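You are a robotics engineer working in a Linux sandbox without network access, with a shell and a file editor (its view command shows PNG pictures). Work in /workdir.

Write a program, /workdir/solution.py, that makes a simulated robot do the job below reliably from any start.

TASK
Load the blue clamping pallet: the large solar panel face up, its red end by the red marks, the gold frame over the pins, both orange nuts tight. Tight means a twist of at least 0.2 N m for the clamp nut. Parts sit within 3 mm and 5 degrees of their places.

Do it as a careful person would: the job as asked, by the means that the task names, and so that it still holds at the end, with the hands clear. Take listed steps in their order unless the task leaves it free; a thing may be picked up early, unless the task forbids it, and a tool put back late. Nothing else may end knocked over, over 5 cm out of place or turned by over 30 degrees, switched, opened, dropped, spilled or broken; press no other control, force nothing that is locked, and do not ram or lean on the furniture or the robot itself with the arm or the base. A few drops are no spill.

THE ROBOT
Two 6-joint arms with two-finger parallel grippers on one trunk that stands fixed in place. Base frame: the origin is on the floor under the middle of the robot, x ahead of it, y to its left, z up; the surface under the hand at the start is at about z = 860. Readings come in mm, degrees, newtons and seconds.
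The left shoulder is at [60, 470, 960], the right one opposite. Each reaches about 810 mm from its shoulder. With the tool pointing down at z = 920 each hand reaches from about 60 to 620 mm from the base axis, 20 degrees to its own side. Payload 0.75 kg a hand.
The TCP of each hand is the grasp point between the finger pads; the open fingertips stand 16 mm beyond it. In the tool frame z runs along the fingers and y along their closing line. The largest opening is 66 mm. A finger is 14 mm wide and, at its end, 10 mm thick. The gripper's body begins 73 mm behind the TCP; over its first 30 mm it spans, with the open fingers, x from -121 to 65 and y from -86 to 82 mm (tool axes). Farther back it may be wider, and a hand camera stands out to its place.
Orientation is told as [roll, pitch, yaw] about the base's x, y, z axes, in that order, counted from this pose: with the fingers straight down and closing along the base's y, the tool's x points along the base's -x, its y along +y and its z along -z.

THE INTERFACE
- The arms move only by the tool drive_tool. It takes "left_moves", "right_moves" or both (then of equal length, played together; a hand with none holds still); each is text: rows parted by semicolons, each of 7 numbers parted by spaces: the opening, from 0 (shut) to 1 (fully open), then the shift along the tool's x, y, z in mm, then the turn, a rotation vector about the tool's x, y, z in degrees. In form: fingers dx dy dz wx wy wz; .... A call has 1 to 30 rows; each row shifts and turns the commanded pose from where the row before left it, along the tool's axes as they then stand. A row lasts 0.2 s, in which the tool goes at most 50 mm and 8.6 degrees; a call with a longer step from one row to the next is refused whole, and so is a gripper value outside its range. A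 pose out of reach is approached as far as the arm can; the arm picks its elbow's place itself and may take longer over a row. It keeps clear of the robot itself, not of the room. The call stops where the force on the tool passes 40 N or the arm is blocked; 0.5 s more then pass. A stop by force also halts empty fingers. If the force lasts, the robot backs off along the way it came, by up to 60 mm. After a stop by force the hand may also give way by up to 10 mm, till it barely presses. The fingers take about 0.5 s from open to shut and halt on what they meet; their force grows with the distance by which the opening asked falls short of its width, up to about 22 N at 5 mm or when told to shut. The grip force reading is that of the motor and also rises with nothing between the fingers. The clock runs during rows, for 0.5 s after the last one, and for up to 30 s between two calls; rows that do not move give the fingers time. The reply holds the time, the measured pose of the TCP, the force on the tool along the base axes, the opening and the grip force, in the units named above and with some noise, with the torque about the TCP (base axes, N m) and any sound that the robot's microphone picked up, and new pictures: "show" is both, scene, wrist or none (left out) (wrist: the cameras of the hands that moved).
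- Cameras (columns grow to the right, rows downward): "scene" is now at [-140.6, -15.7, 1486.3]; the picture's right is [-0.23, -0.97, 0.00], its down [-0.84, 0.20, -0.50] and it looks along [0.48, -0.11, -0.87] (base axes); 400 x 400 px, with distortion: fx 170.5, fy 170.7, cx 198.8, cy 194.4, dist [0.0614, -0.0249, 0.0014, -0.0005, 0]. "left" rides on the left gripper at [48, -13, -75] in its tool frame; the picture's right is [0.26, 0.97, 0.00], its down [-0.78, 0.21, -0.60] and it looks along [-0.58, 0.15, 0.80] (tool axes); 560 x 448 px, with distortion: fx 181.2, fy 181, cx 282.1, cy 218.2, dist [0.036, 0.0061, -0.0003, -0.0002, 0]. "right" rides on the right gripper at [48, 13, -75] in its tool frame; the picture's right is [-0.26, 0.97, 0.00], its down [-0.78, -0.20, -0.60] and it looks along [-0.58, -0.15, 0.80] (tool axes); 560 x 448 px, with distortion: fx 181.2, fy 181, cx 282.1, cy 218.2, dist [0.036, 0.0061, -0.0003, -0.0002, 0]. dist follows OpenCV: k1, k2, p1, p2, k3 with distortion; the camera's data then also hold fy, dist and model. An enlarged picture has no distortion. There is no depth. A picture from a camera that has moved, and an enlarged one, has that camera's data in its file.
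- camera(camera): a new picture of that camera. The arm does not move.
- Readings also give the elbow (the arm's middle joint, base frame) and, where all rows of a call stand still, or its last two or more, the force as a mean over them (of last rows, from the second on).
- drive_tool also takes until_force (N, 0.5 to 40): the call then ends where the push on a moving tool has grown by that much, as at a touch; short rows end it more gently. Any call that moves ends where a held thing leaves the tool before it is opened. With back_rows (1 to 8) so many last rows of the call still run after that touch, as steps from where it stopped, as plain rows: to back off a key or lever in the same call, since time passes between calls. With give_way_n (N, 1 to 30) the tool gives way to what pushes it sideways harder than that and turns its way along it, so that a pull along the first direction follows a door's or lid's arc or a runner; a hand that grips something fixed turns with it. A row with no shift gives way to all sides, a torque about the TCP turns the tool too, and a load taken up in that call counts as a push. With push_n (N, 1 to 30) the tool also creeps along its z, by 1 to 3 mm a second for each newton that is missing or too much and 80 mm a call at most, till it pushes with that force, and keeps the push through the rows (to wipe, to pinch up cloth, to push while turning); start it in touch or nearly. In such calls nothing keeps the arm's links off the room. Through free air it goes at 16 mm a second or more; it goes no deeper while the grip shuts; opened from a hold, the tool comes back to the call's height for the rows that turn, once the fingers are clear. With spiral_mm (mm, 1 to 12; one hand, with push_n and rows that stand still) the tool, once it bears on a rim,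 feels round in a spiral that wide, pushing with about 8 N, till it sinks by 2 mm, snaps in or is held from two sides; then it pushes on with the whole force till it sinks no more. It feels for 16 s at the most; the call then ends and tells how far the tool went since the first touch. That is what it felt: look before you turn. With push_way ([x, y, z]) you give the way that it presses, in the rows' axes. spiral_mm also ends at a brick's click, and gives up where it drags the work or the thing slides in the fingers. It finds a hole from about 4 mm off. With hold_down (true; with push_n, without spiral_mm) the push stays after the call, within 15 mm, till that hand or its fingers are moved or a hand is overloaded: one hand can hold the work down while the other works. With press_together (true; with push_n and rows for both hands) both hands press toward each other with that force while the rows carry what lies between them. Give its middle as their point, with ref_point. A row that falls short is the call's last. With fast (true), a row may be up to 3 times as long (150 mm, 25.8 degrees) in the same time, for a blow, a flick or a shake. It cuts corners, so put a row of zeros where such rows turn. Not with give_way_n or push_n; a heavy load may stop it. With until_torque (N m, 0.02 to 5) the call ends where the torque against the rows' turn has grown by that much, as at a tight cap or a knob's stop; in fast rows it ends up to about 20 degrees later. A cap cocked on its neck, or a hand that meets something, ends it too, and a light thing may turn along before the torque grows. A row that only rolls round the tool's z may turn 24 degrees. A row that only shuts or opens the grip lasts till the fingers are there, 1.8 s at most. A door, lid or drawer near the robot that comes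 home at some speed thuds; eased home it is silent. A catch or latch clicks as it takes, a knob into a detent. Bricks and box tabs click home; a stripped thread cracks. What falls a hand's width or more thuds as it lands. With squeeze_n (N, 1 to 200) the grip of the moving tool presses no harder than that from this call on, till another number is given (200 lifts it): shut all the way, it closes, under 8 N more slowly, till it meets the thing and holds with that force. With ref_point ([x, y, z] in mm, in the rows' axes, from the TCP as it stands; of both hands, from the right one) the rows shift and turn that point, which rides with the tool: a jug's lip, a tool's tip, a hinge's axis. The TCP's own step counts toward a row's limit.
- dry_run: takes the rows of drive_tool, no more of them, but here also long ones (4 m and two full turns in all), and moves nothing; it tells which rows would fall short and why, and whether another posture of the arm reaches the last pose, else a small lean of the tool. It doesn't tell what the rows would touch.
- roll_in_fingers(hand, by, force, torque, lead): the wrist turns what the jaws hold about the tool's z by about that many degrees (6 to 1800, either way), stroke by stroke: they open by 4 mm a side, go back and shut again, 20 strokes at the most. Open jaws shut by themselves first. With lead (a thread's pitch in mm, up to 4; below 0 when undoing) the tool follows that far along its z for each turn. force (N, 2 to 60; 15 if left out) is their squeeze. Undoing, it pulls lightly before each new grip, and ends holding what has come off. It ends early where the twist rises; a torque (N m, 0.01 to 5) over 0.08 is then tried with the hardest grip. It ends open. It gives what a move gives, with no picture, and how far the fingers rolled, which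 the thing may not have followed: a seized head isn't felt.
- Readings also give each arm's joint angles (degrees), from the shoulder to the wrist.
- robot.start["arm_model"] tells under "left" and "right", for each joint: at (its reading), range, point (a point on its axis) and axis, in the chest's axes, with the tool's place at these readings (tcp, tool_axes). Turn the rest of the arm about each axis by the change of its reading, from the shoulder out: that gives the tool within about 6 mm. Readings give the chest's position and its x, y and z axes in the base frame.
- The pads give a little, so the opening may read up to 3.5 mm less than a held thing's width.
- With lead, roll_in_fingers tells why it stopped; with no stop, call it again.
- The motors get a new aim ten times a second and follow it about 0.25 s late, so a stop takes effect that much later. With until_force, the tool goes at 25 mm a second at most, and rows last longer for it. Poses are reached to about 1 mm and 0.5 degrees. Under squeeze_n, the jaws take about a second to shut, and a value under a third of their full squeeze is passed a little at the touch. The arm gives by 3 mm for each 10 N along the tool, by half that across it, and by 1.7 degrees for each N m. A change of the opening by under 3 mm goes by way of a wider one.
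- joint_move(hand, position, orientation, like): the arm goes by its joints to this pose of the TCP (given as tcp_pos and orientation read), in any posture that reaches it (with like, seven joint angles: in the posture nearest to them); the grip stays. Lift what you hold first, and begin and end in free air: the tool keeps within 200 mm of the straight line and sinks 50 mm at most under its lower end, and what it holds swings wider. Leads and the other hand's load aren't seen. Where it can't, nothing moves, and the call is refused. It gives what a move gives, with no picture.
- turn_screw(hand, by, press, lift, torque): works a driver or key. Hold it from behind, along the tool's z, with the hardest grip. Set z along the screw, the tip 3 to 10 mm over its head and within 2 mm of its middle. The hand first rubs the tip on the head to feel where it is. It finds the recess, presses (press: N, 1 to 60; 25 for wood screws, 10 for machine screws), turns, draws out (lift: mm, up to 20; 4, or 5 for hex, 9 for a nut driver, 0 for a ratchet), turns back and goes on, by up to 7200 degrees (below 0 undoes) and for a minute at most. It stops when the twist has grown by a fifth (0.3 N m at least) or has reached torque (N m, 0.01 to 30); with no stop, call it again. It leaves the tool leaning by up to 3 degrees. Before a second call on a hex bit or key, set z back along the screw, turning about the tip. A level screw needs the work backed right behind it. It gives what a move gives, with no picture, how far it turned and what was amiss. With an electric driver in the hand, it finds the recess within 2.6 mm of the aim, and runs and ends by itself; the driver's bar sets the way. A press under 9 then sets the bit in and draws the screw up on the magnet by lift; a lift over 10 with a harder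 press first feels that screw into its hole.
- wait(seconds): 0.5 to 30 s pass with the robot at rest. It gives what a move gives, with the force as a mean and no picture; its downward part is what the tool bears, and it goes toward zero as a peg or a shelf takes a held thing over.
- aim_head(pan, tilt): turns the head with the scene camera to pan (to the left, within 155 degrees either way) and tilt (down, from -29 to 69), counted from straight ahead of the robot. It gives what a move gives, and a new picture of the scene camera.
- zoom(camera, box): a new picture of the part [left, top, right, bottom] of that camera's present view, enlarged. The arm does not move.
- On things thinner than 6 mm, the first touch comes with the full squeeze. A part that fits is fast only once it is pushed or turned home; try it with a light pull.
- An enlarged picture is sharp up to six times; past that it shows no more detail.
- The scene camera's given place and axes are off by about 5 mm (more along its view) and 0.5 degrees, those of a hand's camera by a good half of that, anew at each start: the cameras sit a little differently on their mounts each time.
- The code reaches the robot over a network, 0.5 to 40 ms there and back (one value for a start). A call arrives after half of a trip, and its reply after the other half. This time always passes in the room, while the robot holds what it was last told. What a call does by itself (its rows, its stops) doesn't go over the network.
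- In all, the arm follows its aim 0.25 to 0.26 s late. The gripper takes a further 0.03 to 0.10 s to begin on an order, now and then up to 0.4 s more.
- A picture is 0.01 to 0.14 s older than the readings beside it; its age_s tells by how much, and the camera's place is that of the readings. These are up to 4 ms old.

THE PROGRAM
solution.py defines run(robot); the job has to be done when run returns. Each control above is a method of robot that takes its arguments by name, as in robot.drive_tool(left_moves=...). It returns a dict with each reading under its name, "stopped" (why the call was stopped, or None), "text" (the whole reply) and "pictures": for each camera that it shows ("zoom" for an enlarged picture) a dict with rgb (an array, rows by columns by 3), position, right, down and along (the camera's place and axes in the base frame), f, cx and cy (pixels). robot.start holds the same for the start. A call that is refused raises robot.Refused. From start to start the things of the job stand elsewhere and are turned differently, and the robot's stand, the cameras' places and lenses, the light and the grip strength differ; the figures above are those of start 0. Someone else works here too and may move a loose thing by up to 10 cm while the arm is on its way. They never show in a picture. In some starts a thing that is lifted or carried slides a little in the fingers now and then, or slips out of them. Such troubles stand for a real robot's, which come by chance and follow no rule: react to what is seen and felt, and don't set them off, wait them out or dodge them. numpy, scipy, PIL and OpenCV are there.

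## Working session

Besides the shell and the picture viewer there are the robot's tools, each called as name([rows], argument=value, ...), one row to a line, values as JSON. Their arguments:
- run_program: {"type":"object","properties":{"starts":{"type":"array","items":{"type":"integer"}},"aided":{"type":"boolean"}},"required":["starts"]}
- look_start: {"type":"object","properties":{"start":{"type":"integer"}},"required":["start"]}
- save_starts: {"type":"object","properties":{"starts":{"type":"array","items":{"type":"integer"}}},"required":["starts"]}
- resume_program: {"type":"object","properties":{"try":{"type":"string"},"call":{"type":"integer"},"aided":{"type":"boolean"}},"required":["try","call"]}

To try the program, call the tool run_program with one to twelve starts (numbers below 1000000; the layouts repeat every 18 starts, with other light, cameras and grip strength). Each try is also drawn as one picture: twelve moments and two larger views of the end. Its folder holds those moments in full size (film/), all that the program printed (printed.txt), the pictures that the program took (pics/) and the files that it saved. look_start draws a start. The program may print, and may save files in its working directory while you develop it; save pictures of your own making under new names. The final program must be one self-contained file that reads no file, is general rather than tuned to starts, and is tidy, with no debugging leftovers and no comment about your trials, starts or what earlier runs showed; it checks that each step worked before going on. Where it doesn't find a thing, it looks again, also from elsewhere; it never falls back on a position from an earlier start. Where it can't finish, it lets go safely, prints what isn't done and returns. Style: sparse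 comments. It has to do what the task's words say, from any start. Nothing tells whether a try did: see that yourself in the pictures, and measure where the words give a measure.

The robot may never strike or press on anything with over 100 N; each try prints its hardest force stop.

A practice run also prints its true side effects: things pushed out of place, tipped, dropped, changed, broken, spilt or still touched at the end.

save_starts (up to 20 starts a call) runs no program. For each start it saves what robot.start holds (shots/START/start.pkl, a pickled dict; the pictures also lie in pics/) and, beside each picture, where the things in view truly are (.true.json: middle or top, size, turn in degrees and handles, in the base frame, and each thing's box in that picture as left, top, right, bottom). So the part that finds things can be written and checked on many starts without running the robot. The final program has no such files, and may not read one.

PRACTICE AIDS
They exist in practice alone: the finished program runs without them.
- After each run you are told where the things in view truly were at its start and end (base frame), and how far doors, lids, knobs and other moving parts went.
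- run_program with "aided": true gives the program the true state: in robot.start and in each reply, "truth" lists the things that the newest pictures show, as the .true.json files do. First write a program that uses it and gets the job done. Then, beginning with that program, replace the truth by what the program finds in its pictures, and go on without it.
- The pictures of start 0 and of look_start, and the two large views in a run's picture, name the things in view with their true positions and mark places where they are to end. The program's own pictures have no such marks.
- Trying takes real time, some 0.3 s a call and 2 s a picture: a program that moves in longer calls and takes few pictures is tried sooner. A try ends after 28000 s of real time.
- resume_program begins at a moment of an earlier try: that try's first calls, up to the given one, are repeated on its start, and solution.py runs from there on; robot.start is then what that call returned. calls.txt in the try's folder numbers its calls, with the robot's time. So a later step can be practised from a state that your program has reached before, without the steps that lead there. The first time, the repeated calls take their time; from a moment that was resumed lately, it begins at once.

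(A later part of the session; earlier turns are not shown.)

```bash
cd /workdir; ls; ls runs | tail -20; for d in runs/049_*; do echo "== $d"; grep "TIGHT\|LOOSEN" $d/log.txt | cut -c1-260; done
```

```text
__pycache__
ba.py
ba2.py
ba3.py
build.sh
dv.py
ed.py
jl.py
kin.py
lag.py
lay.py
lg.sh
map.py
mont.py
pics
pl.py
refine.py
rf.py
runs
s2.py
s3.py
sa.py
sb.py
sb2.py
sh2.py
shots
show.py
sim.py
solution.py
src
start0
sv.py
sysid.py
t1.py
t2.py
t3.py
tab.py
tb.py
tc.py
tmp
tn.py
tr.py
tt.py
tw.py
tz.py
047_start125
047_start126
047_start127
047_start128
047_start70
047_start90
048_start123
048_start126
048_start128
048_start129
048_start130
048_start90
049_start123
049_start129
049_start131
049_start132
049_start133
049_start134
049_start135
049_start90
== runs/049_start123
#564 TIGHT 0.0 0 0.05 [-0.42  0.2 ]
#590 TIGHT 0.27 1 0.03 [-1.89  0.77]
#610 TIGHT 0.32 2 0.01 [-0.59  1.44]
#702 TIGHT 0.07 0 0.05 [0.77 0.96]
#726 TIGHT 0.35 1 0.04 [0.39 1.44]
#802 LOOSEN 61.4 0.35 -0.03 25(-136) 27(-134) 22(-131) 24(-128) 23(-125) 22(-122) 14(-119) 9(-117) 12(-114) 13(-111) 15(-108) 12(-105)
#802 TIGHT 0.35 1 0.03 [-0.78  0.04]
#887 LOOSEN -61.4 0.32 -0.03 28(144) 31(145) 27(145) 21(145) 19(145) 16(145) 11(145) 10(145) 18(145) 29(146) 35(145) 31(145)
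#887 TIGHT 0.32 2 0.02 [2.13 0.44]
== runs/049_start129
#714 TIGHT 0.01 0 0.05 [-1.85  3.94]
#740 TIGHT 0.31 0 0.05 [-4.92  5.82]
#761 TIGHT 0.41 1 0.03 [-5.79  3.82]
#853 TIGHT 0.09 0 0.05 [-0.56  0.83]
#884 TIGHT 0.39 1 0.05 [2.2  1.91]
#963 LOOSEN 61.4 0.39 0.0 33(117) 37(118) 34(121) 33(124) 27(127) 25(130) 32(132) 19(135) 21(138) 23(141) 19(144) 19(147)
#963 TIGHT 0.39 1 0.05 [-1.08 -2.46]
#1042 LOOSEN -61.4 0.41 -0.03 31(113) 39(113) 34(114) 29(114) 22(114) 16(114) 13(115) 14(115) 22(114) 36(115) 38(114) 39(115)
#1042 TIGHT 0.41 1 0.03 [2.55 0.06]
== runs/049_start131
#538 TIGHT 0.0 0 0.05 [-0.5  -1.15]
#563 TIGHT 0.06 0 0.04 [-1.51 -0.  ]
#585 TIGHT 0.38 1 0.04 [-2.18  1.37]
#645 TIGHT 0.13 0 0.05 [ 1.66 -1.87]
#667 TIGHT 0.41 0 0.05 [ 3.09 -2.56]
#744 LOOSEN 61.4 0.38 -0.01 27(48) 40(48) 36(49) 34(48) 28(49) 24(49) 12(49) 3(49) 19(49) 26(49) 29(49) 34(49)
#744 TIGHT 0.38 1 0.04 [1.96 1.64]
#824 LOOSEN -61.4 0.41 -0.03 16(-171) 17(-171) 20(-171) 12(-170) 23(-170) 25(-171) 28(-170) 31(-168) 29(-165) 26(-162) 26(-159) 22(-156)
#824 TIGHT 0.41 0 0.05 [ 0.74 -1.82]
== runs/049_start132
#491 TIGHT 0.34 1 0.05 [-8.34  2.01]
#561 TIGHT 0.12 0 0.05 [ 0.42 -0.87]
#579 TIGHT 0.19 1 0.04 [-0.27 -1.2 ]
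#596 TIGHT 0.37 2 0.02 [0.97 1.39]
#681 LOOSEN -61.4 0.34 -0.01 17(-107) 27(-107) 33(-106) 40(-106) 35(-106) 32(-105) 34(-105) 22(-105) 21(-105) 12(-105) 14(-105) 15(-105)
#681 TIGHT 0.34 1 0.05 [ 1.62 -0.15]
#753 LOOSEN 61.4 0.37 -0.04 16(54) 13(55) 9(55) 12(55) 17(56) 19(56) 24(59) 19(62) 21(65) 18(68) 15(71) 12(74)
#753 TIGHT 0.37 2 0.02 [0.83 0.52]
== runs/049_start133
== runs/049_start134
#574 TIGHT 0.07 0 0.05 [0.73 0.47]
#598 TIGHT 0.39 1 0.05 [1.47 0.07]
#689 TIGHT 0.1 0 0.05 [1.   0.32]
#709 TIGHT 0.19 0 0.04 [1.2  0.41]
#733 TIGHT 0.37 1 0.04 [3.94 1.2 ]
#813 LOOSEN -61.4 0.37 -0.04 17(-20) 17(-19) 28(-19) 33(-19) 30(-17) 27(-14) 21(-11) 22(-8) 20(-5) 18(-2) 13(2) 17(4)
#813 TIGHT 0.37 1 0.04 [-2.63  0.58]
#887 LOOSEN 61.4 0.39 -0.01 36(22) 33(23) 27(22) 28(22) 23(23) 22(23) 22(23) 14(23) 28(23) 33(23) 35(24) 35(24)
#887 TIGHT 0.39 1 0.04 [2.43 1.31]
== runs/049_start135
#629 TIGHT 0.0 0 0.05 [ 0.84 -0.8 ]
#650 TIGHT 0.37 1 0.01 [ 1.66 -2.39]
#733 TIGHT 0.1 0 0.01 [ 1.06 -0.62]
#758 TIGHT 0.27 0 -0.01 [ 1.78 -1.05]
#780 TIGHT 0.35 1 0.01 [ 2.9  -0.49]
#854 LOOSEN -61.4 0.35 -0.01 17(-71) 23(-71) 30(-70) 33(-68) 35(-65) 26(-62) 26(-59) 23(-56) 22(-53) 18(-50) 18(-47) 19(-44)
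#854 TIGHT 0.35 1 0.01 [2.27 0.26]
#957 LOOSEN 61.4 0.37 -0.05 15(-41) 20(-41) 28(-42) 30(-41) 31(-41) 31(-41) 24(-41) 21(-41) 13(-40) 14(-40) 13(-40) 15(-40)
#957 TIGHT 0.37 1 0.01 [-0.39  0.78]
== runs/049_start90
#533 TIGHT 0.0 0 0.05 [-0.03 -0.61]
#553 TIGHT 0.29 1 0.03 [-5.65 -1.4 ]
#625 TIGHT 0.29 2 0.03 [2.23 1.5 ]
#647 TIGHT 0.3 3 0.03 [0.48 3.66]
#723 TIGHT 0.06 0 0.05 [-0.6  -0.43]
#743 TIGHT 0.32 1 0.04 [ 1.75 -1.38]
#762 TIGHT 0.32 2 0.02 [ 2.85 -0.6 ]
#847 LOOSEN 61.4 0.32 0.01 9(175) 14(175) 20(176) 27(176) 30(177) 26(-179) 26(-176) 19(-174) 24(-170) 24(-168) 19(-164) 26(-161)
#847 TIGHT 0.32 2 0.04 [0.25 0.14]
#920 LOOSEN -61.4 0.3 -0.01 23(-146) 34(-146) 40(-145) 30(-145) 31(-144) 23(-144) 17(-144) 17(-144) 13(-144) 10(-144) 18(-144) 27(-144)
#920 TIGHT 0.3 3 0.03 [ 0.47 -0.19]
```

```bash
cd /workdir; cat src/d_1_scene.py
```

```text
# ---------------------------------------------------------------- the things on the bench

BENCH_DEPTH = 275.0


def grip_pose(width, tip, station, flip, lean, roll):
    """A tool pose in a part's own frame; `tip` is the height of the higher finger's lowest corner."""
    R = turn((roll, 0, 0)) @ turn((0, 0, flip)) @ turn((0, -lean, 0)) @ DOWN
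    height = tip + np.abs(np.sin(np.radians([lean, roll]))) @ (7, -width / 2)
    return pose((station, 0, height), R) @ pose((0, 0, -TIP))


class Part:
    """A loose thing. `T` is where it lies; `seat` is its place on the pallet, once it is there.

    A grip is `width` wide and puts the fingertips at the height `tip`, or at most `slack` higher. Grips farther from
    the middle or more leaning than `seating` allows serve only to move the thing about.
    A nut is `down` when it has been run down its stud, and `done` when it has borne enough `torque`."""

    def __init__(self, name, shape, doubt, width=0, opening=OPENING, tip=0, slack=3, stations=(0,), flips=(0, 180), leans=(0,),
                 rolls=(0,), seating=(0, 0), seats=(), dragged=False, extra=()):
        self.name, self.shape, self.doubt, self.seats, self.dragged = name, shape, doubt, seats, dragged
        self.width, self.opening, self.tip, self.slack = width, opening, tip, slack
        self.T = self.seat = None
        self.down = self.done = False
        self.torque, self.stalls = 0.0, 0
        self.boxes = np.array([*shape.boxes, *extra])
        self.half = np.abs(shape.corners[:, :2]).max(0)
        self.middle = max((box[5] for box in self.boxes if box[0] < 0 < box[1] and box[2] < 0 < box[3]), default=0)
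        options = np.array(list(itertools.product(stations, flips, leans, rolls)), float)
        self.grips = np.array([grip_pose(width, tip, *option) for option in options])
        station, _, lean, roll = np.abs(options.T)
        self.costs = 25 * (station / self.half[0]) ** 2 + lean / 3 + (lean / 10) ** 2 + (roll / 4) ** 2
        self.seating = np.flatnonzero((station <= seating[0]) & (lean <= seating[1]))

    def solids(self):
        return [carry(self.T, points) for points in self.shape.solids]

    def footprint(self):
        x, y = (np.linspace(-h, h, int(h / 5) + 2) for h in self.half)
        return carry(self.T, [(i, j, 0) for i in x for j in y])[:, :2]

    def depth(self, points):
        """How far points lie under this part's upper surface."""
        local = carry(inv(self.T), points)[..., None, :]
        over = ((local[..., :2] > self.boxes[:, [0, 2]] - 1) & (local[..., :2] < self.boxes[:, [1, 3]] + 1)).all(-1)
        return np.where(over, self.boxes[:, 5] - local[..., 2], -99).max(-1)


def room(half, poses, points):
    """The gap between a rectangle at each of these poses and the nearest of the points."""
    gaps = []
    for some in np.array_split(poses, len(poses) // 500 + 1):
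        local = (points - some[:, None, :2, 3]) @ some[:, :2, :2]
        gaps.append((np.abs(local) - half).max(-1).min(-1))
    return np.concatenate(gaps)


def front_edge(views):
    """The x of the bench's front edge: a step in brightness, with a slot every 40 mm behind it."""
    xs = np.arange(190.0, 720)
    ground = np.stack(np.meshgrid(xs, np.arange(-150.0, 400, 4), [TABLE], indexing="ij"), -1)[:, :, 0]
    rows = [view.sample(view.rgb.min(2) / np.percentile(view.rgb, 80), view.project(ground), np.nan) for view in views]
    light = np.nan_to_num(np.ma.median(np.ma.masked_invalid(np.hstack(rows)), 1).filled(0))
    slot = np.minimum(np.roll(light, 8), np.roll(light, -8)) - light
    scores = [slot[k + 20:k + 221:40].sum() + 2 * (light[k + 2:k + 14].mean() - light[k - 12:k - 1].mean()) for k in range(12, 300)]
    return xs[12 + np.argmax(scores)]


class Bench:
    """What lies where, as last seen."""

    def __init__(self, robot):
        self.robot = robot
        self.pallet = Part("pallet", PALLET, (15, 15, 15, 6, 6, 8), 58.3, tip=12, stations=(-35, 35), leans=(0, 10, 20, 30, 36), dragged=True)
        self.panel = Part("panel", PANEL, (15, 15, 15, 12, 12, 8), 50, 59, slack=1, stations=(-27, -16, -8, 0, 8, 16, 27),
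                          leans=(-10, 0, 10, 20, 30), rolls=(-13, -7, 0, 7, 13), seating=(27, 30), seats=[flat(0, 0, PAD_TOP)])
        self.frame = Part("frame", FRAME, (15, 15, 15, 6, 6, 8), 56, tip=1.5, stations=(-55, 0, 55), leans=(-10, 0, 10, 20, 30, 36),
                          seating=(0, 20), seats=[flat(0, 0, PAD_TOP + 3)], dragged=True)
        self.nuts = [Part("nut", NUT, (15, 15, 4, 0.2, 0.2, 0.2), 25, 38, tip=5, flips=range(0, 360, 30), leans=(0, 15, 30),
                          seats=[flat(x, 0, STUD_TOP) for x in (STUD_X, -STUD_X)]) for _ in range(2)]
        self.board = Part("board", BOARD, (15, 15, 2, 1, 1, 8), extra=RIBS)
        self.parts = [self.pallet, self.frame, self.panel, *self.nuts, self.board]
        self.front = self.right = None

    def loose(self, *but):
        return [p for p in self.parts if p.T is not None and p.seat is None and p not in but]

    def open_seats(self, part):
        if part.seat is not None:
            return [part.seat]
        taken = [nut.seat[0, 3] for nut in self.nuts if nut.seat is not None]
        return [seat for seat in part.seats if seat[0, 3] not in taken]

    def put(self, part, T):
        part.T = T
        for rider in self.parts:
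            if rider.seat is not None and part is self.pallet:
                rider.T = T @ rider.seat

    def fit(self, part, views, guesses, doubt=None, enough=1.1):
        """The best fit from these guesses, or None where the part does not show there. The first is also tried at close range."""
        def merit(fit):
            sunk = carry(fit.T, part.shape.corners)[:, 2].min() < TABLE - 8
            return fit.count * fit.share ** 2 * (0.5 if sunk else 1)

        if part is self.pallet and not self.frame.done:
            views = [view.without_colour(GOLD) for view in views]
        fits = [Fit(views, part.shape, T, doubt or part.doubt, (6, 4, 3, 3)) for T in guesses[:1]]
        for T in guesses:
            if not any(f.share > enough and f.count > 100 for f in fits):
                fits.append(Fit(views, part.shape, T, doubt or part.doubt))
        fit = max(fits, key=merit, default=None)
        if fit: note("  fit", part.name, len(VIEWS) - 1, fit.count, fit.share, brief(fit.T), fit.spread)  # dev
        if fit and VIEWS and views[0].pic is VIEWS[-1]["pic"]: VIEWS[-1]["fits"].append((shape_name(part.shape), fit.T, views[0].hidden))  # dev
        if fit is None or fit.count < 30 or fit.share < 0.45:
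            return None
        turned = fit.T @ flat(0, 0, 0, 180)
        if part.shape in END_MARKS and END_MARKS[part.shape](views, turned) > END_MARKS[part.shape](views, fit.T) + 1:
            note("  FLIP", part.name)  # dev
            fit.T = turned
        return fit

    def seek(self, part, views, area, levels, yaws=range(0, 360, 5), count=1):
        yaws = [np.median(yaws)] if part in self.nuts else yaws
        places = [place for level in levels for place in search(views, part.shape, area, level, yaws, count)]
        note("  seek", part.name, [(round(float(s), 2), brief(T)[:4]) for s, T in places])  # dev
        return [T for score, T in places if score > max(0.06, 0.6 * max(score for score, _ in places))]

    def scene_views(self, pan, tilt):
        whole = self.robot.aim_head(pan=pan, tilt=tilt)["pictures"]["scene"]
        near, far = (240, 620) if self.front is None else (self.front, self.front + BENCH_DEPTH + 80)
        views = []
        for y in (-280, 20, 320):
            uv = project(whole, carry(inv(camera_pose(whole)), corners((near, far, y - 170, y + 170, TABLE, TABLE))))
            pic = self.robot.zoom(camera="scene", box=box_round(whole, uv, 6))["pictures"]["zoom"]
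            views.append(View(pic, camera_pose(pic)))
        return views

    def survey(self, views):
        """Find all that is not yet on the pallet. Tells what is missing."""
        if self.front is None:
            self.front = front_edge(views)
            note("front", self.front)  # dev
        missing, found = [], []
        for part in self.parts:
            if part in self.nuts and part.seat is not None and not part.down and self.pallet in found:
                fit = self.fit(part, views, [part.T], (5, 5, 2, 0.2, 0.2, 0.2))
                if fit is None or np.linalg.norm(fit.T[:3, 3] - part.T[:3, 3]) > 7:
                    part.seat = None
            if part.seat is None and not self.find(part, views, found):
                missing.append(part)
            else:
                found.append(part)
        return missing

    def find(self, part, views, found):
        """Search the front of the bench for a part, then all round its last place, then the top of the pallet."""
        area = (self.front - 10, self.front + BENCH_DEPTH, -420, 580)
        others = [p for p in self.parts if p is not self.pallet and (p in self.nuts and p.seat is not None or p in found and p.seat is None)]
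        clear = [view.without([solid for other in others for solid in other.solids()]) for view in views]
        free = [view.without(self.pallet.solids()) for view in clear] if self.pallet in found else clear
        doubt = (15, 15, 15, 12, 12, 8) if part is self.panel else (15, 15, 1, 0.5, 0.5, 8)
        fit = self.fit(part, free, self.seek(part, free, area, [TABLE], count=3), doubt)
        if fit is None and part.T is not None:
            fit = self.fit(part, free, self.seek(part, free, around(part.T, 115), [TABLE], count=2), doubt)
        if fit is None and self.pallet in found and part is not self.board:
            fit = self.fit(part, clear, self.seek(part, clear, around(self.pallet.T, 110), [TABLE + 15, TABLE + 30], count=2))
        if fit:
            self.put(part, fit.T)
            if part in self.nuts and self.frame.done:
                x, y, z = carry(inv(self.pallet.T), fit.T[:3, 3])
                for seat in self.open_seats(part):
                    if np.hypot(x - seat[0, 3], y) < 7 and z > FRAME_TOP - 6:
                        part.seat = flat(seat[0, 3], 0, FRAME_TOP)
        return fit is not None


def around(T, reach):
    return T[0, 3] - reach, T[0, 3] + reach, T[1, 3] - reach, T[1, 3] + reach


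def key_hole(views, T):
    """How much the spot where the frame's key hole should be differs from the gold beside it."""
    spots = np.array([(x, y, 0) for x in (-1, 0, 1) for y in (-1, 0, 1)]) + (*KEY, 8)
    pairs = [(view.colour_at(carry(T, spots)), view.colour_at(carry(T, spots - (0, 12, 0)))) for view in views]
    return max((np.linalg.norm(hole.mean(0) - gold.mean(0)) / 25 for hole, gold in pairs if len(hole) and len(gold)), default=np.nan)


def red_marks(shape, views, T):
    """How red the spots are where a shape's red marks should be."""
    spots = [(x, y, box[5]) for box in shape.boxes[shape.boxes[:, 6] == RED]
             for x in np.linspace(*box[:2], 5)[1:-1] for y in np.linspace(*box[2:4], 12)[1:-1]]
    r, g, b = np.log(np.vstack([view.colour_at(carry(T, spots)) for view in views]) + 12).T
    return excess(np.median(r - g - excess(g, b)), 0) / 0.12 if len(r) > 5 else 0


END_MARKS = {FRAME: key_hole, PANEL: functools.partial(red_marks, PANEL), PALLET: functools.partial(red_marks, PALLET)}
```

```bash
cd /workdir; cat src/d_3_job.py
```

```text
# ---------------------------------------------------------------- the job

FIRM = (3, 3, 1, 0.5, 0.5, 2)
STROKE, NUT_GRIP = 160.0, 6.0
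PITCH, LEAD_IN, NUT_CLEARANCE = 1.0, 1.25, 0.25
ENOUGH_TORQUE = (0.34, 0.33, 0.31, 0.3, 0.29, 0.28, 0.27, 0.26, 0.25, 0.24, 0.23, 0.22)


class Job:
    def __init__(self, robot):
        self.arms = {hand: Arm(robot, hand) for hand in SIDE}
        self.bench = Bench(robot)
        self.plan = Planner(self.bench)
        self.arm = self.home = None
        self.surveyed = self.inspected = False

    # -------- seeing

    def calibrate(self):
        for arm in self.arms.values():
            arm.park()
            found = [arm.find_camera()]
            for yaw in (-60, 20):
                if found[-1][0] < 0.85:
                    arm.move(upright(330, 330 * SIDE[arm.hand], 1010, yaw * SIDE[arm.hand]))
                    found.append(arm.find_camera())
            arm.mount = max(found, key=lambda f: f[0])[1]
            arm.park()

    def survey(self):
        for arm in self.arms.values():
            arm.park()
        self.arm, self.inspected = None, False
        for pan, tilt in ((0, 50), (-15, 56), (15, 44)):
            missing = [part for part in self.bench.survey(self.bench.scene_views(pan, tilt)) if part is not self.bench.board]
            if not missing:
                self.surveyed = True
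                if self.bench.right is None:
                    for arm in self.arms.values():
                        arm.controls = self.bench.front + BENCH_DEPTH + 25
                    self.bench.right = min(part.footprint()[:, 1].min() for part in self.bench.loose()) - 22
                return
        raise Trouble("the %s cannot be found" % missing[0].name)

    def picture(self, *parts, margin=0.0):
        arm = self.arm
        if arm.held:
            self.bench.put(arm.held, arm.at @ arm.held_at)
        points = np.vstack([carry(part.T, part.shape.corners) for part in parts])
        return arm.view(np.vstack([points + (x, y, 0) for x in (-margin, margin) for y in (-margin, margin)]))

    def see(self, part, view=None, reach=0.0, doubt=None, anyhow=False):
        """Measure a part with the working hand's camera, searching within `reach` of where it was, and at any height and tilt if asked."""
        arm, bench = self.arm, self.bench
        view = view or self.picture(part, margin=0.6 * reach)
        if arm.held not in (None, part):
            view = view.without(arm.held.solids())
        guesses = [part.T]
        if reach:
            places = bench.seek(part, [view], around(part.T, reach), [part.T[2, 3]], yaw_of(part.T) + np.arange(-16, 17, 4))
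            guesses += [pose(T[:3, 3], turn((0, 0, yaw_of(T) - yaw_of(part.T))) @ part.T[:3, :3]) for T in places]
        if anyhow:
            tilts = [(0, 0, 0)] if part in bench.nuts else [(0, 0, 0), (17, 0, 0), (-17, 0, 0), (0, 12, 0), (0, -12, 0)]
            places = bench.seek(part, [view], around(part.T, reach), TABLE + np.arange(0, 31, 10), yaw_of(part.T) + np.arange(-16, 17, 4))
            guesses += [T @ pose(R=turn(tilt)) for T in places for tilt in tilts]
        fit = bench.fit(part, [view], guesses, doubt)
        if fit is None:
            raise Trouble("the %s is not where it was" % part.name)
        lies_flat = part.dragged and not arm.held and not doubt and fit.share > 0.7 and part.T[2, 3] < TABLE + 5
        bench.put(part, arm.level(fit.T) if lies_flat else fit.T)
        if part is arm.held:
            arm.held_at = inv(arm.at) @ part.T

    def face(self, part, aside=0.0):
        """Bring the camera to where it shows the whole part."""
        way = part.T[:2, 3] - shoulder(self.arm.hand)[:2]
        self.arm.opening = 1.0
        self.arm.hover(upright(*part.T[:2, 3], TABLE + 110, np.degrees(np.arctan2(way[1], way[0]))) @ flat(70, aside, 0))

    def use(self, hand):
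        """Make this arm the working one: the other goes aside, and this one takes its bearings on the pallet."""
        arm, pallet = self.arms[hand], self.bench.pallet
        if self.arm is not arm:
            if self.arm:
                self.arm.park()
            self.arm, sightings = arm, []
            for aside in (-45, 45) if arm.doubt[5, 5] > 1 else (0,):
                self.face(pallet, aside)
                self.see(pallet, reach=45)
                self.see(pallet)
                sightings.append(arm.sighting(pallet.T))
            arm.correct(lambda offsets: (sightings[0](offsets) - sightings[-1](offsets))[:2, 3], (0.7, 0.7))
            self.bench.put(pallet, sightings[-1](arm.offsets))
            if self.home is None:
                self.home = place_of(pallet.T)
            note("USE", hand, arm.offsets, np.sqrt(np.diag(arm.doubt)), brief(pallet.T))  # dev
        return arm

    def inspect(self, part):
        """Measure how a part lies on others, such as the board: the room for the fingers depends on it."""
        board = self.bench.board
        self.use("right" if part.T[1, 3] < 40 else "left")
        self.face(part)
        self.see(part, reach=40, anyhow=True)
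        self.see(part)
        if board.T is not None and np.linalg.norm(board.T[:2, 3] - part.T[:2, 3]) < 170:
            view = self.picture(board, margin=20).without(part.solids())
            guesses = self.bench.seek(board, [view], around(board.T, 35), [TABLE], yaw_of(board.T) + np.arange(-8, 9, 2))
            fit = self.bench.fit(board, [view], [board.T, *guesses])
            board.T = fit.T if fit else board.T
        self.inspected = True

    # -------- handling

    def approach(self, part, hand, k):
        """Bring the open fingers close over a part, set for its k-th grip."""
        arm, grip = self.use(hand), part.grips[k]
        note("TAKE", part.name, hand, k, untwist(grip @ pose((0, 0, TIP), DOWN)))  # dev
        arm.opening = part.opening / OPENING
        arm.hover(part.T @ grip)
        self.see(part, reach=35)
        if overreach(hand, part.T @ grip) > FULL_STRETCH - EASY_STRETCH or self.plan.taking(part)[list(SIDE).index(hand), k] > BARRED + 200:
            raise Misfit("the %s needs another grip" % part.name)
        for above in (28, 14):
            if arm.lower(part.T @ grip, above):
                raise Trouble("the fingers met something over the %s" % part.name)
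            self.see(part)

    def take(self, part, hand, k):
        """Close the fingers on a part. A grip that fails costs more from then on."""
        part.costs[k] += 5
        self.approach(part, hand, k)
        arm, grip = self.arm, part.grips[k]
        thin = part is self.bench.panel
        arm.lower(part.T @ grip, -4 if thin else 0, 8 if thin else 3)
        note("  down", arm.lack(part.T @ grip), arm.force)  # dev
        if -arm.lack(part.T @ grip)[2] > part.slack + 1.5:
            raise Trouble("the fingers did not get down beside the %s" % part.name)
        for _ in range(4):
            if arm.lack(part.T @ grip)[2] > (4 if thin else 1.5):
                arm.nudge(raised(part.T @ grip, -2 * thin))
        arm.bear(3 if thin else 0)
        arm.fingers(0)
        note("  shut", arm.width, arm.force, arm.lack(part.T @ grip))  # dev
        self.check_grip(part)
        arm.held, arm.held_at = part, inv(arm.at) @ part.T
        part.costs[k] -= 5

    def check_grip(self, part):
        if not self.arm.holds(part):
            raise Trouble("the %s is not held" % part.name)

    def lift(self):
        arm = self.arm
        with contextlib.suppress(Trouble):
            self.see(arm.held, reach=8)
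        arm.rise()
        self.check_grip(arm.held)
        self.see(arm.held)
        note("  held", untwist(inv(arm.held_at) @ pose((0, 0, TIP), DOWN)))  # dev

    def release(self):
        arm, part = self.arm, self.arm.held
        arm.bear(3)
        self.bench.put(part, arm.at @ arm.held_at)
        arm.held = None
        arm.fingers(part.opening)
        arm.rise()

    def lay_down(self):
        """Lay the held part on a free place of the table, from where it can be loaded."""
        arm, grip = self.arm, inv(self.arm.held_at)
        target = arm.above(flats(self.plan.best_place(arm.held, arm.hand, grip)) @ grip, TABLE)
        note("LAY", brief(target @ arm.held_at))  # dev
        arm.hover(target)
        arm.lower(target, -3, 8)
        self.release()

    def shift(self, part, hand, k, goal):
        """Bring a part to another place on the table; heavy ones slide there."""
        note("SHIFT", part.name, hand, k, place_of(part.T), goal)  # dev
        planned, dragged = yaw_of(part.T), part.dragged and part.T[2, 3] < TABLE + 5
        self.take(part, hand, k)
        arm = self.arm
        if dragged:
            start = place_of(part.T)
            start[2] = planned + wrap(start[2] - planned)
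            stops = flats(np.linspace(start, goal, 9)) @ inv(flats(start)) @ arm.at
            arm.move(*stops[1:], step=8)
            arm.nudge(stops[-1])
            self.check_grip(part)
            self.release()
        else:
            self.lift()
            self.lay_down()
        self.see(part, reach=20, anyhow=not dragged)

    def slide(self, part):
        """Draw a part out onto the bare table: under the shut fingertips, or with them in its window."""
        hand, lean, way = self.plan.best_slide(part)
        note("SLIDE", part.name, hand, lean, place_of(part.T), way)  # dev
        arm = self.use(hand)
        arm.opening = 1.0
        arm.hover(touch_pose(part, hand, lean))
        self.see(part, reach=20)
        arm.fingers(0)
        if not arm.lower(touch_pose(part, hand, lean), -5, 10):
            raise Trouble("the %s was not felt" % part.name)
        if not part.middle:
            way = way + 12 * unit(way)
        start, steps = raised(arm.at, 0 if part.middle else 2), int(np.linalg.norm(way) / 4) + 1
        arm.trim = np.zeros(6)
        for k in range(1, steps + 1):
            z = min(start[2, 3], arm.at[2, 3]) if part.middle else start[2, 3]
            q = arm.joints_at(shifted(start, way * k / steps + (0, 0, z - start[2, 3])))
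            arm.go([raised(arm.aim_for(q, q - arm.joints), -5 if part.middle else 0)])
            note("   slide", arm.at[:3, 3], arm.force)  # dev
        arm.rise()
        self.surveyed = False

    def align(self, seat, reach=0.0):
        """Measure the held part and the pallet in one picture. Tells the tool's goal and how far the part is off its seat."""
        arm, pallet = self.arm, self.bench.pallet
        self.check_grip(arm.held)
        view = self.picture(pallet, arm.held, margin=0.5 * reach)
        self.see(arm.held, self.picture(arm.held) if arm.held in self.bench.nuts else view)
        self.see(pallet, view, reach, (15, 15, 2, 1, 1, 8) if reach else FIRM)
        off = untwist(inv(pallet.T @ seat) @ arm.held.T)
        note("  off", off, arm.force)  # dev
        return pallet.T @ seat @ inv(arm.held_at), off

    def insert(self, seat, entry, play, depth):
        """Lower the held part into its seat. It enters `entry` above it and must come within `depth` of it.
        Where it lands beside the seat, the next try is aimed that much the other way."""
        arm, lead = self.arm, np.zeros(3)
        arm.hover(self.bench.pallet.T @ seat @ inv(arm.held_at))
        target, off = self.align(seat, 25)
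        if overreach(arm.hand, target) > FULL_STRETCH - EASY_STRETCH:
            raise Trouble("the pallet is out of reach")
        for above in (entry + 13, entry + 5):
            arm.lower(target, above)
            target, off = self.align(seat)
        for _ in range(7):
            arm.lower(shifted(target, lead), -4, entry + 8)
            target, off = self.align(seat)
            if off[2] < depth and np.abs(off[:2]).max() < play:
                return
            lead[:2] = np.clip(lead[:2] + 0.8 * arm.lack(target)[:2], -3, 3)
            arm.move(raised(arm.at, max(7, entry + 5 - off[2])), step=5)
            target, off = self.align(seat)
        raise Trouble("the %s does not go into its place" % arm.held.name)

    def off_seat(self, part, seat):
        """How far a part that was let go on the pallet is off its seat."""
        pallet = self.bench.pallet
        view = self.picture(pallet)
        self.see(part, self.picture(part) if part in self.bench.nuts else view)
        self.see(pallet, view.without(part.solids()), doubt=FIRM)
        off = untwist(inv(pallet.T @ seat) @ part.T)
        note("  SEATED", part.name, off)  # dev
        return off

    def place_panel(self, panel):
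        """Lay the panel into its nest; where the fingers would meet the pallet first, it drops the last bit."""
        pallet, seat = self.bench.pallet, panel.seats[0]
        tips = corners((-7, 7, -36, 36, TIP, TIP))
        tips = np.vstack([tips, tips * (1, 0.76, 1)])
        stands = excess(pallet.depth(carry(pallet.T @ seat @ inv(self.arm.held_at), tips)).max(), 0)
        note("  stands", stands)  # dev
        self.insert(raised(seat, stands), 2, 1.3, 1.5)
        self.release()
        off = self.off_seat(panel, seat)
        if np.abs(off[:3]).max() < 1.6 and np.abs(off[3:5]).max() < 1.3 and abs(off[5]) < 3:
            panel.seat, panel.done, pallet.shape = seat, True, pallet_with_panel(*off[:2])

    def place_frame(self, frame):
        seat = frame.seats[0]
        self.insert(seat, 15, 2.5, 3)
        self.release()
        if np.abs(self.off_seat(frame, seat)).max() < 2.5:
            frame.seat, frame.done, self.bench.pallet.shape = seat, True, PALLET_WITH_FRAME

    def place_nut(self, nut):
        """Set the held nut on a stud, the camera looking along the pallet and the wrist free to turn on."""
        arm, seat = self.arm, self.bench.open_seats(nut)[0]
        twisted = heading(arm.hand, self.bench.pallet.T @ seat @ pose(R=DOWN))[1]
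        arm.held_at = pose(arm.held_at[:3, 3], DOWN)
        self.insert(seat @ flat(0, 0, 0, (twisted + 25) % 180 - 25 - twisted), 0, 1.8, 1.5)
        nut.seat = raised(seat, -LEAD_IN)
        self.screw(nut)

    # -------- the nuts

    def nut_gap(self, nut):
        """The height of a nut on its stud over the frame. The pallet may have swung round with it."""
        pallet = self.bench.pallet
        self.see(nut, reach=8)
        lies, stud = nut.T, carry(pallet.T, nut.seat[:3, 3])
        turns = [flat(*lies[:2, 3], stud[2], by) @ pose(-stud) @ pallet.T for by in (0, -7, -14, -21, -28)]
        fit = self.bench.fit(pallet, [self.picture(pallet, margin=20)], turns, (5, 5, 2, 0.5, 0.5, 4), 0.75)
        if fit is None:
            raise Trouble("the pallet is not where it was")
        self.bench.put(pallet, fit.T)
        nut.T = lies
        x, y, z = carry(inv(pallet.T), lies[:3, 3])
        note("  nut at", x, y, z, brief(pallet.T), *tr(self.arm))  # dev
        if np.hypot(x - nut.seat[0, 3], y) > 4:
            raise Trouble("the nut is not on its stud")
        return z - FRAME_TOP

    def wind_back(self, nut, wrist):
        """Open the fingers and turn them back, well over the frame."""
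        arm = self.arm
        arm.bear()
        arm.fingers(nut.opening)
        arm.move(arm.above(arm.at, self.bench.pallet.T[2, 3] + FRAME_TOP + 10))
        arm.roll(wrist - arm.joints[5])

    def regrip(self, nut, height):
        """Close the open fingers on a nut again, with their tips at this height."""
        arm = self.arm
        target = upright(*nut.T[:2, 3], height + TIP, sum(heading(arm.hand, arm.at)))
        arm.settle(target, (1, 1, 1.5))
        arm.fingers(0)
        note("  regrip", arm.lack(target))  # dev
        self.check_grip(nut)

    def screw(self, nut):
        """Run the gripped nut down its stud by counted turns. It stops just short of the frame, which thus stays level,
        and the loose pallet does not turn with it."""
        arm, gap, snug = self.arm, nut.seat[2, 3] - FRAME_TOP, False
        arm.held = None
        for stroke in range(14):
            arm.bear(8 if gap > 4.5 else 5)
            while gap > NUT_CLEARANCE + 0.02 and arm.joints[5] < STROKE - 5 and not snug:
                by = min(STROKE - arm.joints[5], 360 * (gap - NUT_CLEARANCE) / PITCH, 360 if gap > 2.5 else 40)
                gap -= PITCH * by / 360
                nut.seat = flat(nut.seat[0, 3], 0, FRAME_TOP + gap)
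                arm.roll(by)
                snug = gap < 2.5 and arm.torque > 0.19
                note("   run", gap, arm.torque) if gap < 2.5 else 0  # dev
            self.wind_back(nut, -STROKE)
            gap = max(gap, self.nut_gap(nut) - 1.6)
            if gap < NUT_CLEARANCE + 0.1 or snug and gap < 2.5:
                nut.down = True
                arm.rise()
                return
            self.regrip(nut, self.bench.pallet.T[2, 3] + FRAME_TOP + NUT_GRIP + 0.5 * gap)
            if stroke >= 4 and gap > 3.2:
                arm.held, arm.held_at, nut.seat = nut, inv(arm.at) @ nut.T, None
                raise Trouble("the nut does not take the thread")
        raise Trouble("the nut does not run down")

    def brace(self, nut, hand):
        """Keep the pallet from turning with the other hand, its fingers round the other nut. Tells that arm."""
        pallet, other = self.bench.pallet, next(name for name in SIDE if name != hand)
        twin = next(each for each in self.bench.nuts if each is not nut)
        self.use(hand)
        stands = pallet.T
        arm = self.use(other)
        grip = inv(twin.seat) @ braces(nut)[self.plan.bracing(nut, pallet.T)[list(SIDE).index(other)].argmin()]
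        arm.opening = 1.0
        arm.hover(raised(twin.T @ grip, 45))
        for above in (40, 20):
            arm.lower(twin.T @ grip, above)
            guesses = [twin.T @ flat(x, y, 0) for x, y in ((0, 0), (-4, 0), (4, 0), (0, -4), (0, 4))]
            fit = self.bench.fit(twin, [self.picture(twin, margin=8)], guesses, (4, 4, 3, 0.2, 0.2, 0.2))
            twin.T = fit.T if fit and fit.share > 0.7 else twin.T
        arm.lower(twin.T @ grip, 0, 3)
        arm.settle(twin.T @ grip, 2)
        note("  BRACE", other, arm.lack(twin.T @ grip), arm.force)  # dev
        self.straddle(arm, twin)
        self.arm = self.arms[hand]
        self.bench.put(pallet, stands)
        return arm

    def straddle(self, arm, nut):
        """Feel that a nut is between the fingers, then give it a little play, so that the arms do not strain against each other."""
        arm.fingers(0)
        note("  straddle", arm.width)  # dev
        if not arm.holds(nut):
            raise Trouble("the pallet is not held")
        arm.fingers(arm.width + 5)

    def twist(self, nut, last, widths):
        """Turn the gripped nut by steps till the wrist is at `last`, or the nut stalls and the fingers ride up from its
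        flats onto its corners. The torque counts only while the fingertips are clear of the frame."""
        arm, torques, narrowest = self.arm, [0.0], np.inf
        arm.bear(4)
        while arm.joints[5] < last - 5 and len(torques) < 50 and np.mean(torques[-3:]) < 0.38:
            arm.roll(min(last - arm.joints[5], 6 if max(nut.torque, *torques) > 0.15 else 20))
            note("   twist", "%.0f T %.2f w %.1f h %.1f" % (arm.joints[5], arm.torque - np.median(arm.idle_torques), arm.width, arm.at[2, 3] - TIP - nut.T[2, 3]), *tr(arm))  # dev
            if arm.at[2, 3] - TIP < nut.T[2, 3] + 2.5:
                return
            torques.append(arm.torque - np.median(arm.idle_torques))
            widths.append(arm.width)
            nut.torque = max(nut.torque, np.mean(torques[-2:]))
            narrowest = min(narrowest, arm.width)
            if narrowest < min(widths) + 0.35 and arm.width > narrowest + 0.19:
                nut.stalls += nut.torque > 0.15
                return
            if torques[-1] > 0.15:
                last = min(last, arm.joints[5] + 70)

    def tighten(self, nut, hand, k):
        """Twist a nut tight while the other hand steadies the pallet, keeping the gripper's long side away from that hand."""
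        holder = self.brace(nut, hand)
        self.approach(nut, hand, k)
        arm, widths, anchor = self.arm, [], nut.T[:2, 3]
        toward = yaw_of(self.bench.pallet.T) + (180 if nut.seat[0, 3] > 0 else 0)
        facing = wrap(arm.joints[5] + sum(heading(hand, arm.at)) - toward)
        first, last = np.clip((facing - 300, facing - 60) if facing > 0 else (facing + 60, facing + 300), -STROKE, STROKE)
        for stroke in range(20):
            self.wind_back(nut, first - 10)
            if stroke:
                self.straddle(holder, nut)
            for _ in range(2):
                arm.roll(5)
                arm.idle_torques.append(arm.torque)
            self.see(nut, reach=6)
            self.regrip(nut, nut.T[2, 3] + NUT_GRIP)
            for _ in range(3):
                if np.linalg.norm(anchor - arm.at[:2, 3]) > 3:
                    arm.nudge(shifted(arm.at, np.r_[anchor - arm.at[:2, 3], 0]))
            nut.T = shifted(nut.T, np.r_[arm.at[:2, 3] - nut.T[:2, 3], 0])
            self.twist(nut, last, widths)
            note("TIGHT", nut.torque, nut.stalls, np.median(arm.idle_torques), arm.at[:2, 3] - anchor)  # dev
            if nut.torque > ENOUGH_TORQUE[min(nut.stalls, len(ENOUGH_TORQUE) - 1)]:
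                nut.done = True
                self.hands_off()
                return
        raise Trouble("the nut does not come tight")

    # -------- the order of the work

    def pending(self):
        """The parts that are still to be loaded, in their order."""
        bench = self.bench
        if all(nut.down for nut in bench.nuts):
            nuts = sorted(bench.nuts, key=lambda nut: self.plan.loading(nut).min())
        else:
            nuts = sorted(bench.nuts, key=lambda nut: (nut.down, nut.seat is None, np.linalg.norm(nut.T[:2, 3] - bench.pallet.T[:2, 3])))
        return [part for part in (bench.panel, bench.frame, *nuts) if not part.done]

    def load(self, part, hand, k):
        """The part's next step, with this hand and grip."""
        if part.down:
            self.tighten(part, hand, k)
            return
        self.take(part, hand, k)
        if part.seat is not None:
            self.screw(part)
        else:
            self.lift()
            {"panel": self.place_panel, "frame": self.place_frame, "nut": self.place_nut}[part.name](part)

    def prepare(self, part, later):
        """Move the pallet or the part, so that one grip reaches both the part and its seat."""
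        move = self.plan.next_move(part, later)
        if move:
            self.shift(*move)
        elif part.seat is None:
            self.slide(part)
        else:
            raise Trouble("the pallet cannot be brought within reach")

    def bring_home(self):
        """Slide the pallet back toward where it stood. Tells whether it is as near as it can be brought."""
        def away(poses):
            turned = wrap(np.degrees(np.arctan2(poses[..., 1, 0], poses[..., 0, 0])) - self.home[2])
            return np.hypot(np.linalg.norm(poses[..., :2, 3] - self.home[:2], axis=-1), 1.5 * turned)

        pallet = self.bench.pallet
        if away(pallet.T) < 32:
            return True
        best, hand, k, goal = self.plan.best_move(pallet, lambda poses: 5 * away(poses))
        if hand is None or away(flats(goal)) > away(pallet.T) - 10:
            return True
        self.shift(pallet, hand, k, goal)
        return False

    def advance(self):
        """Do the next piece of the job. Tells whether any was left."""
        bench = self.bench
        if not self.surveyed:
            self.survey()
        parts = self.pending()
        if not parts:
            return not self.bring_home()
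        part = parts[0]
        if part.seat is None and not self.inspected:
            self.inspect(part)
        cost = self.plan.loading(part)
        if cost.min() < BARRED:
            hand, k = np.unravel_index(cost.argmin(), cost.shape)
            self.load(part, list(SIDE)[hand], part.seating[k])
        else:
            self.prepare(part, parts[1:])
        return True

    def hands_off(self):
        """Open the fingers and take the hands aside, the working one first."""
        for arm in sorted(self.arms.values(), key=lambda arm: arm is not self.arm):
            arm.held = None
            if not arm.parked:
                for step in (arm.bear, lambda: arm.fingers(max(arm.width + 9, 38)), arm.rise, arm.park):
                    with contextlib.suppress(Trouble, arm.robot.Refused):
                        step()
        self.arm = None

    def let_go(self):
        """After a trouble: lay down what the hand carries, and take the hands away."""
        arm = self.arm
        with contextlib.suppress(Trouble):
            if arm and arm.held and arm.held.seat is None and (arm.at @ arm.held_at)[2, 3] > TABLE + 5:
                self.check_grip(arm.held)
                self.lay_down()
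        self.hands_off()


def run(robot):
    job = Job(robot)
    bench, troubles = job.bench, []
    job.calibrate()
    for _ in range(70):
        try:
            if len(troubles) > 24 or not job.advance():
                break
        except (Trouble, robot.Refused) as trouble:
            note("TROUBLE", trouble)  # dev
            troubles.append(trouble)
            job.surveyed &= isinstance(trouble, Misfit)
            job.let_go()
    job.hands_off()
    left = [part.name for part in (bench.panel, bench.frame, *bench.nuts) if not part.done]
    if left:
        print("Not done: %s. Last trouble: %s." % (", ".join(left), troubles[-1] if troubles else "too many moves"))
    else:
        print("The pallet is loaded and both nuts are tight.")
```

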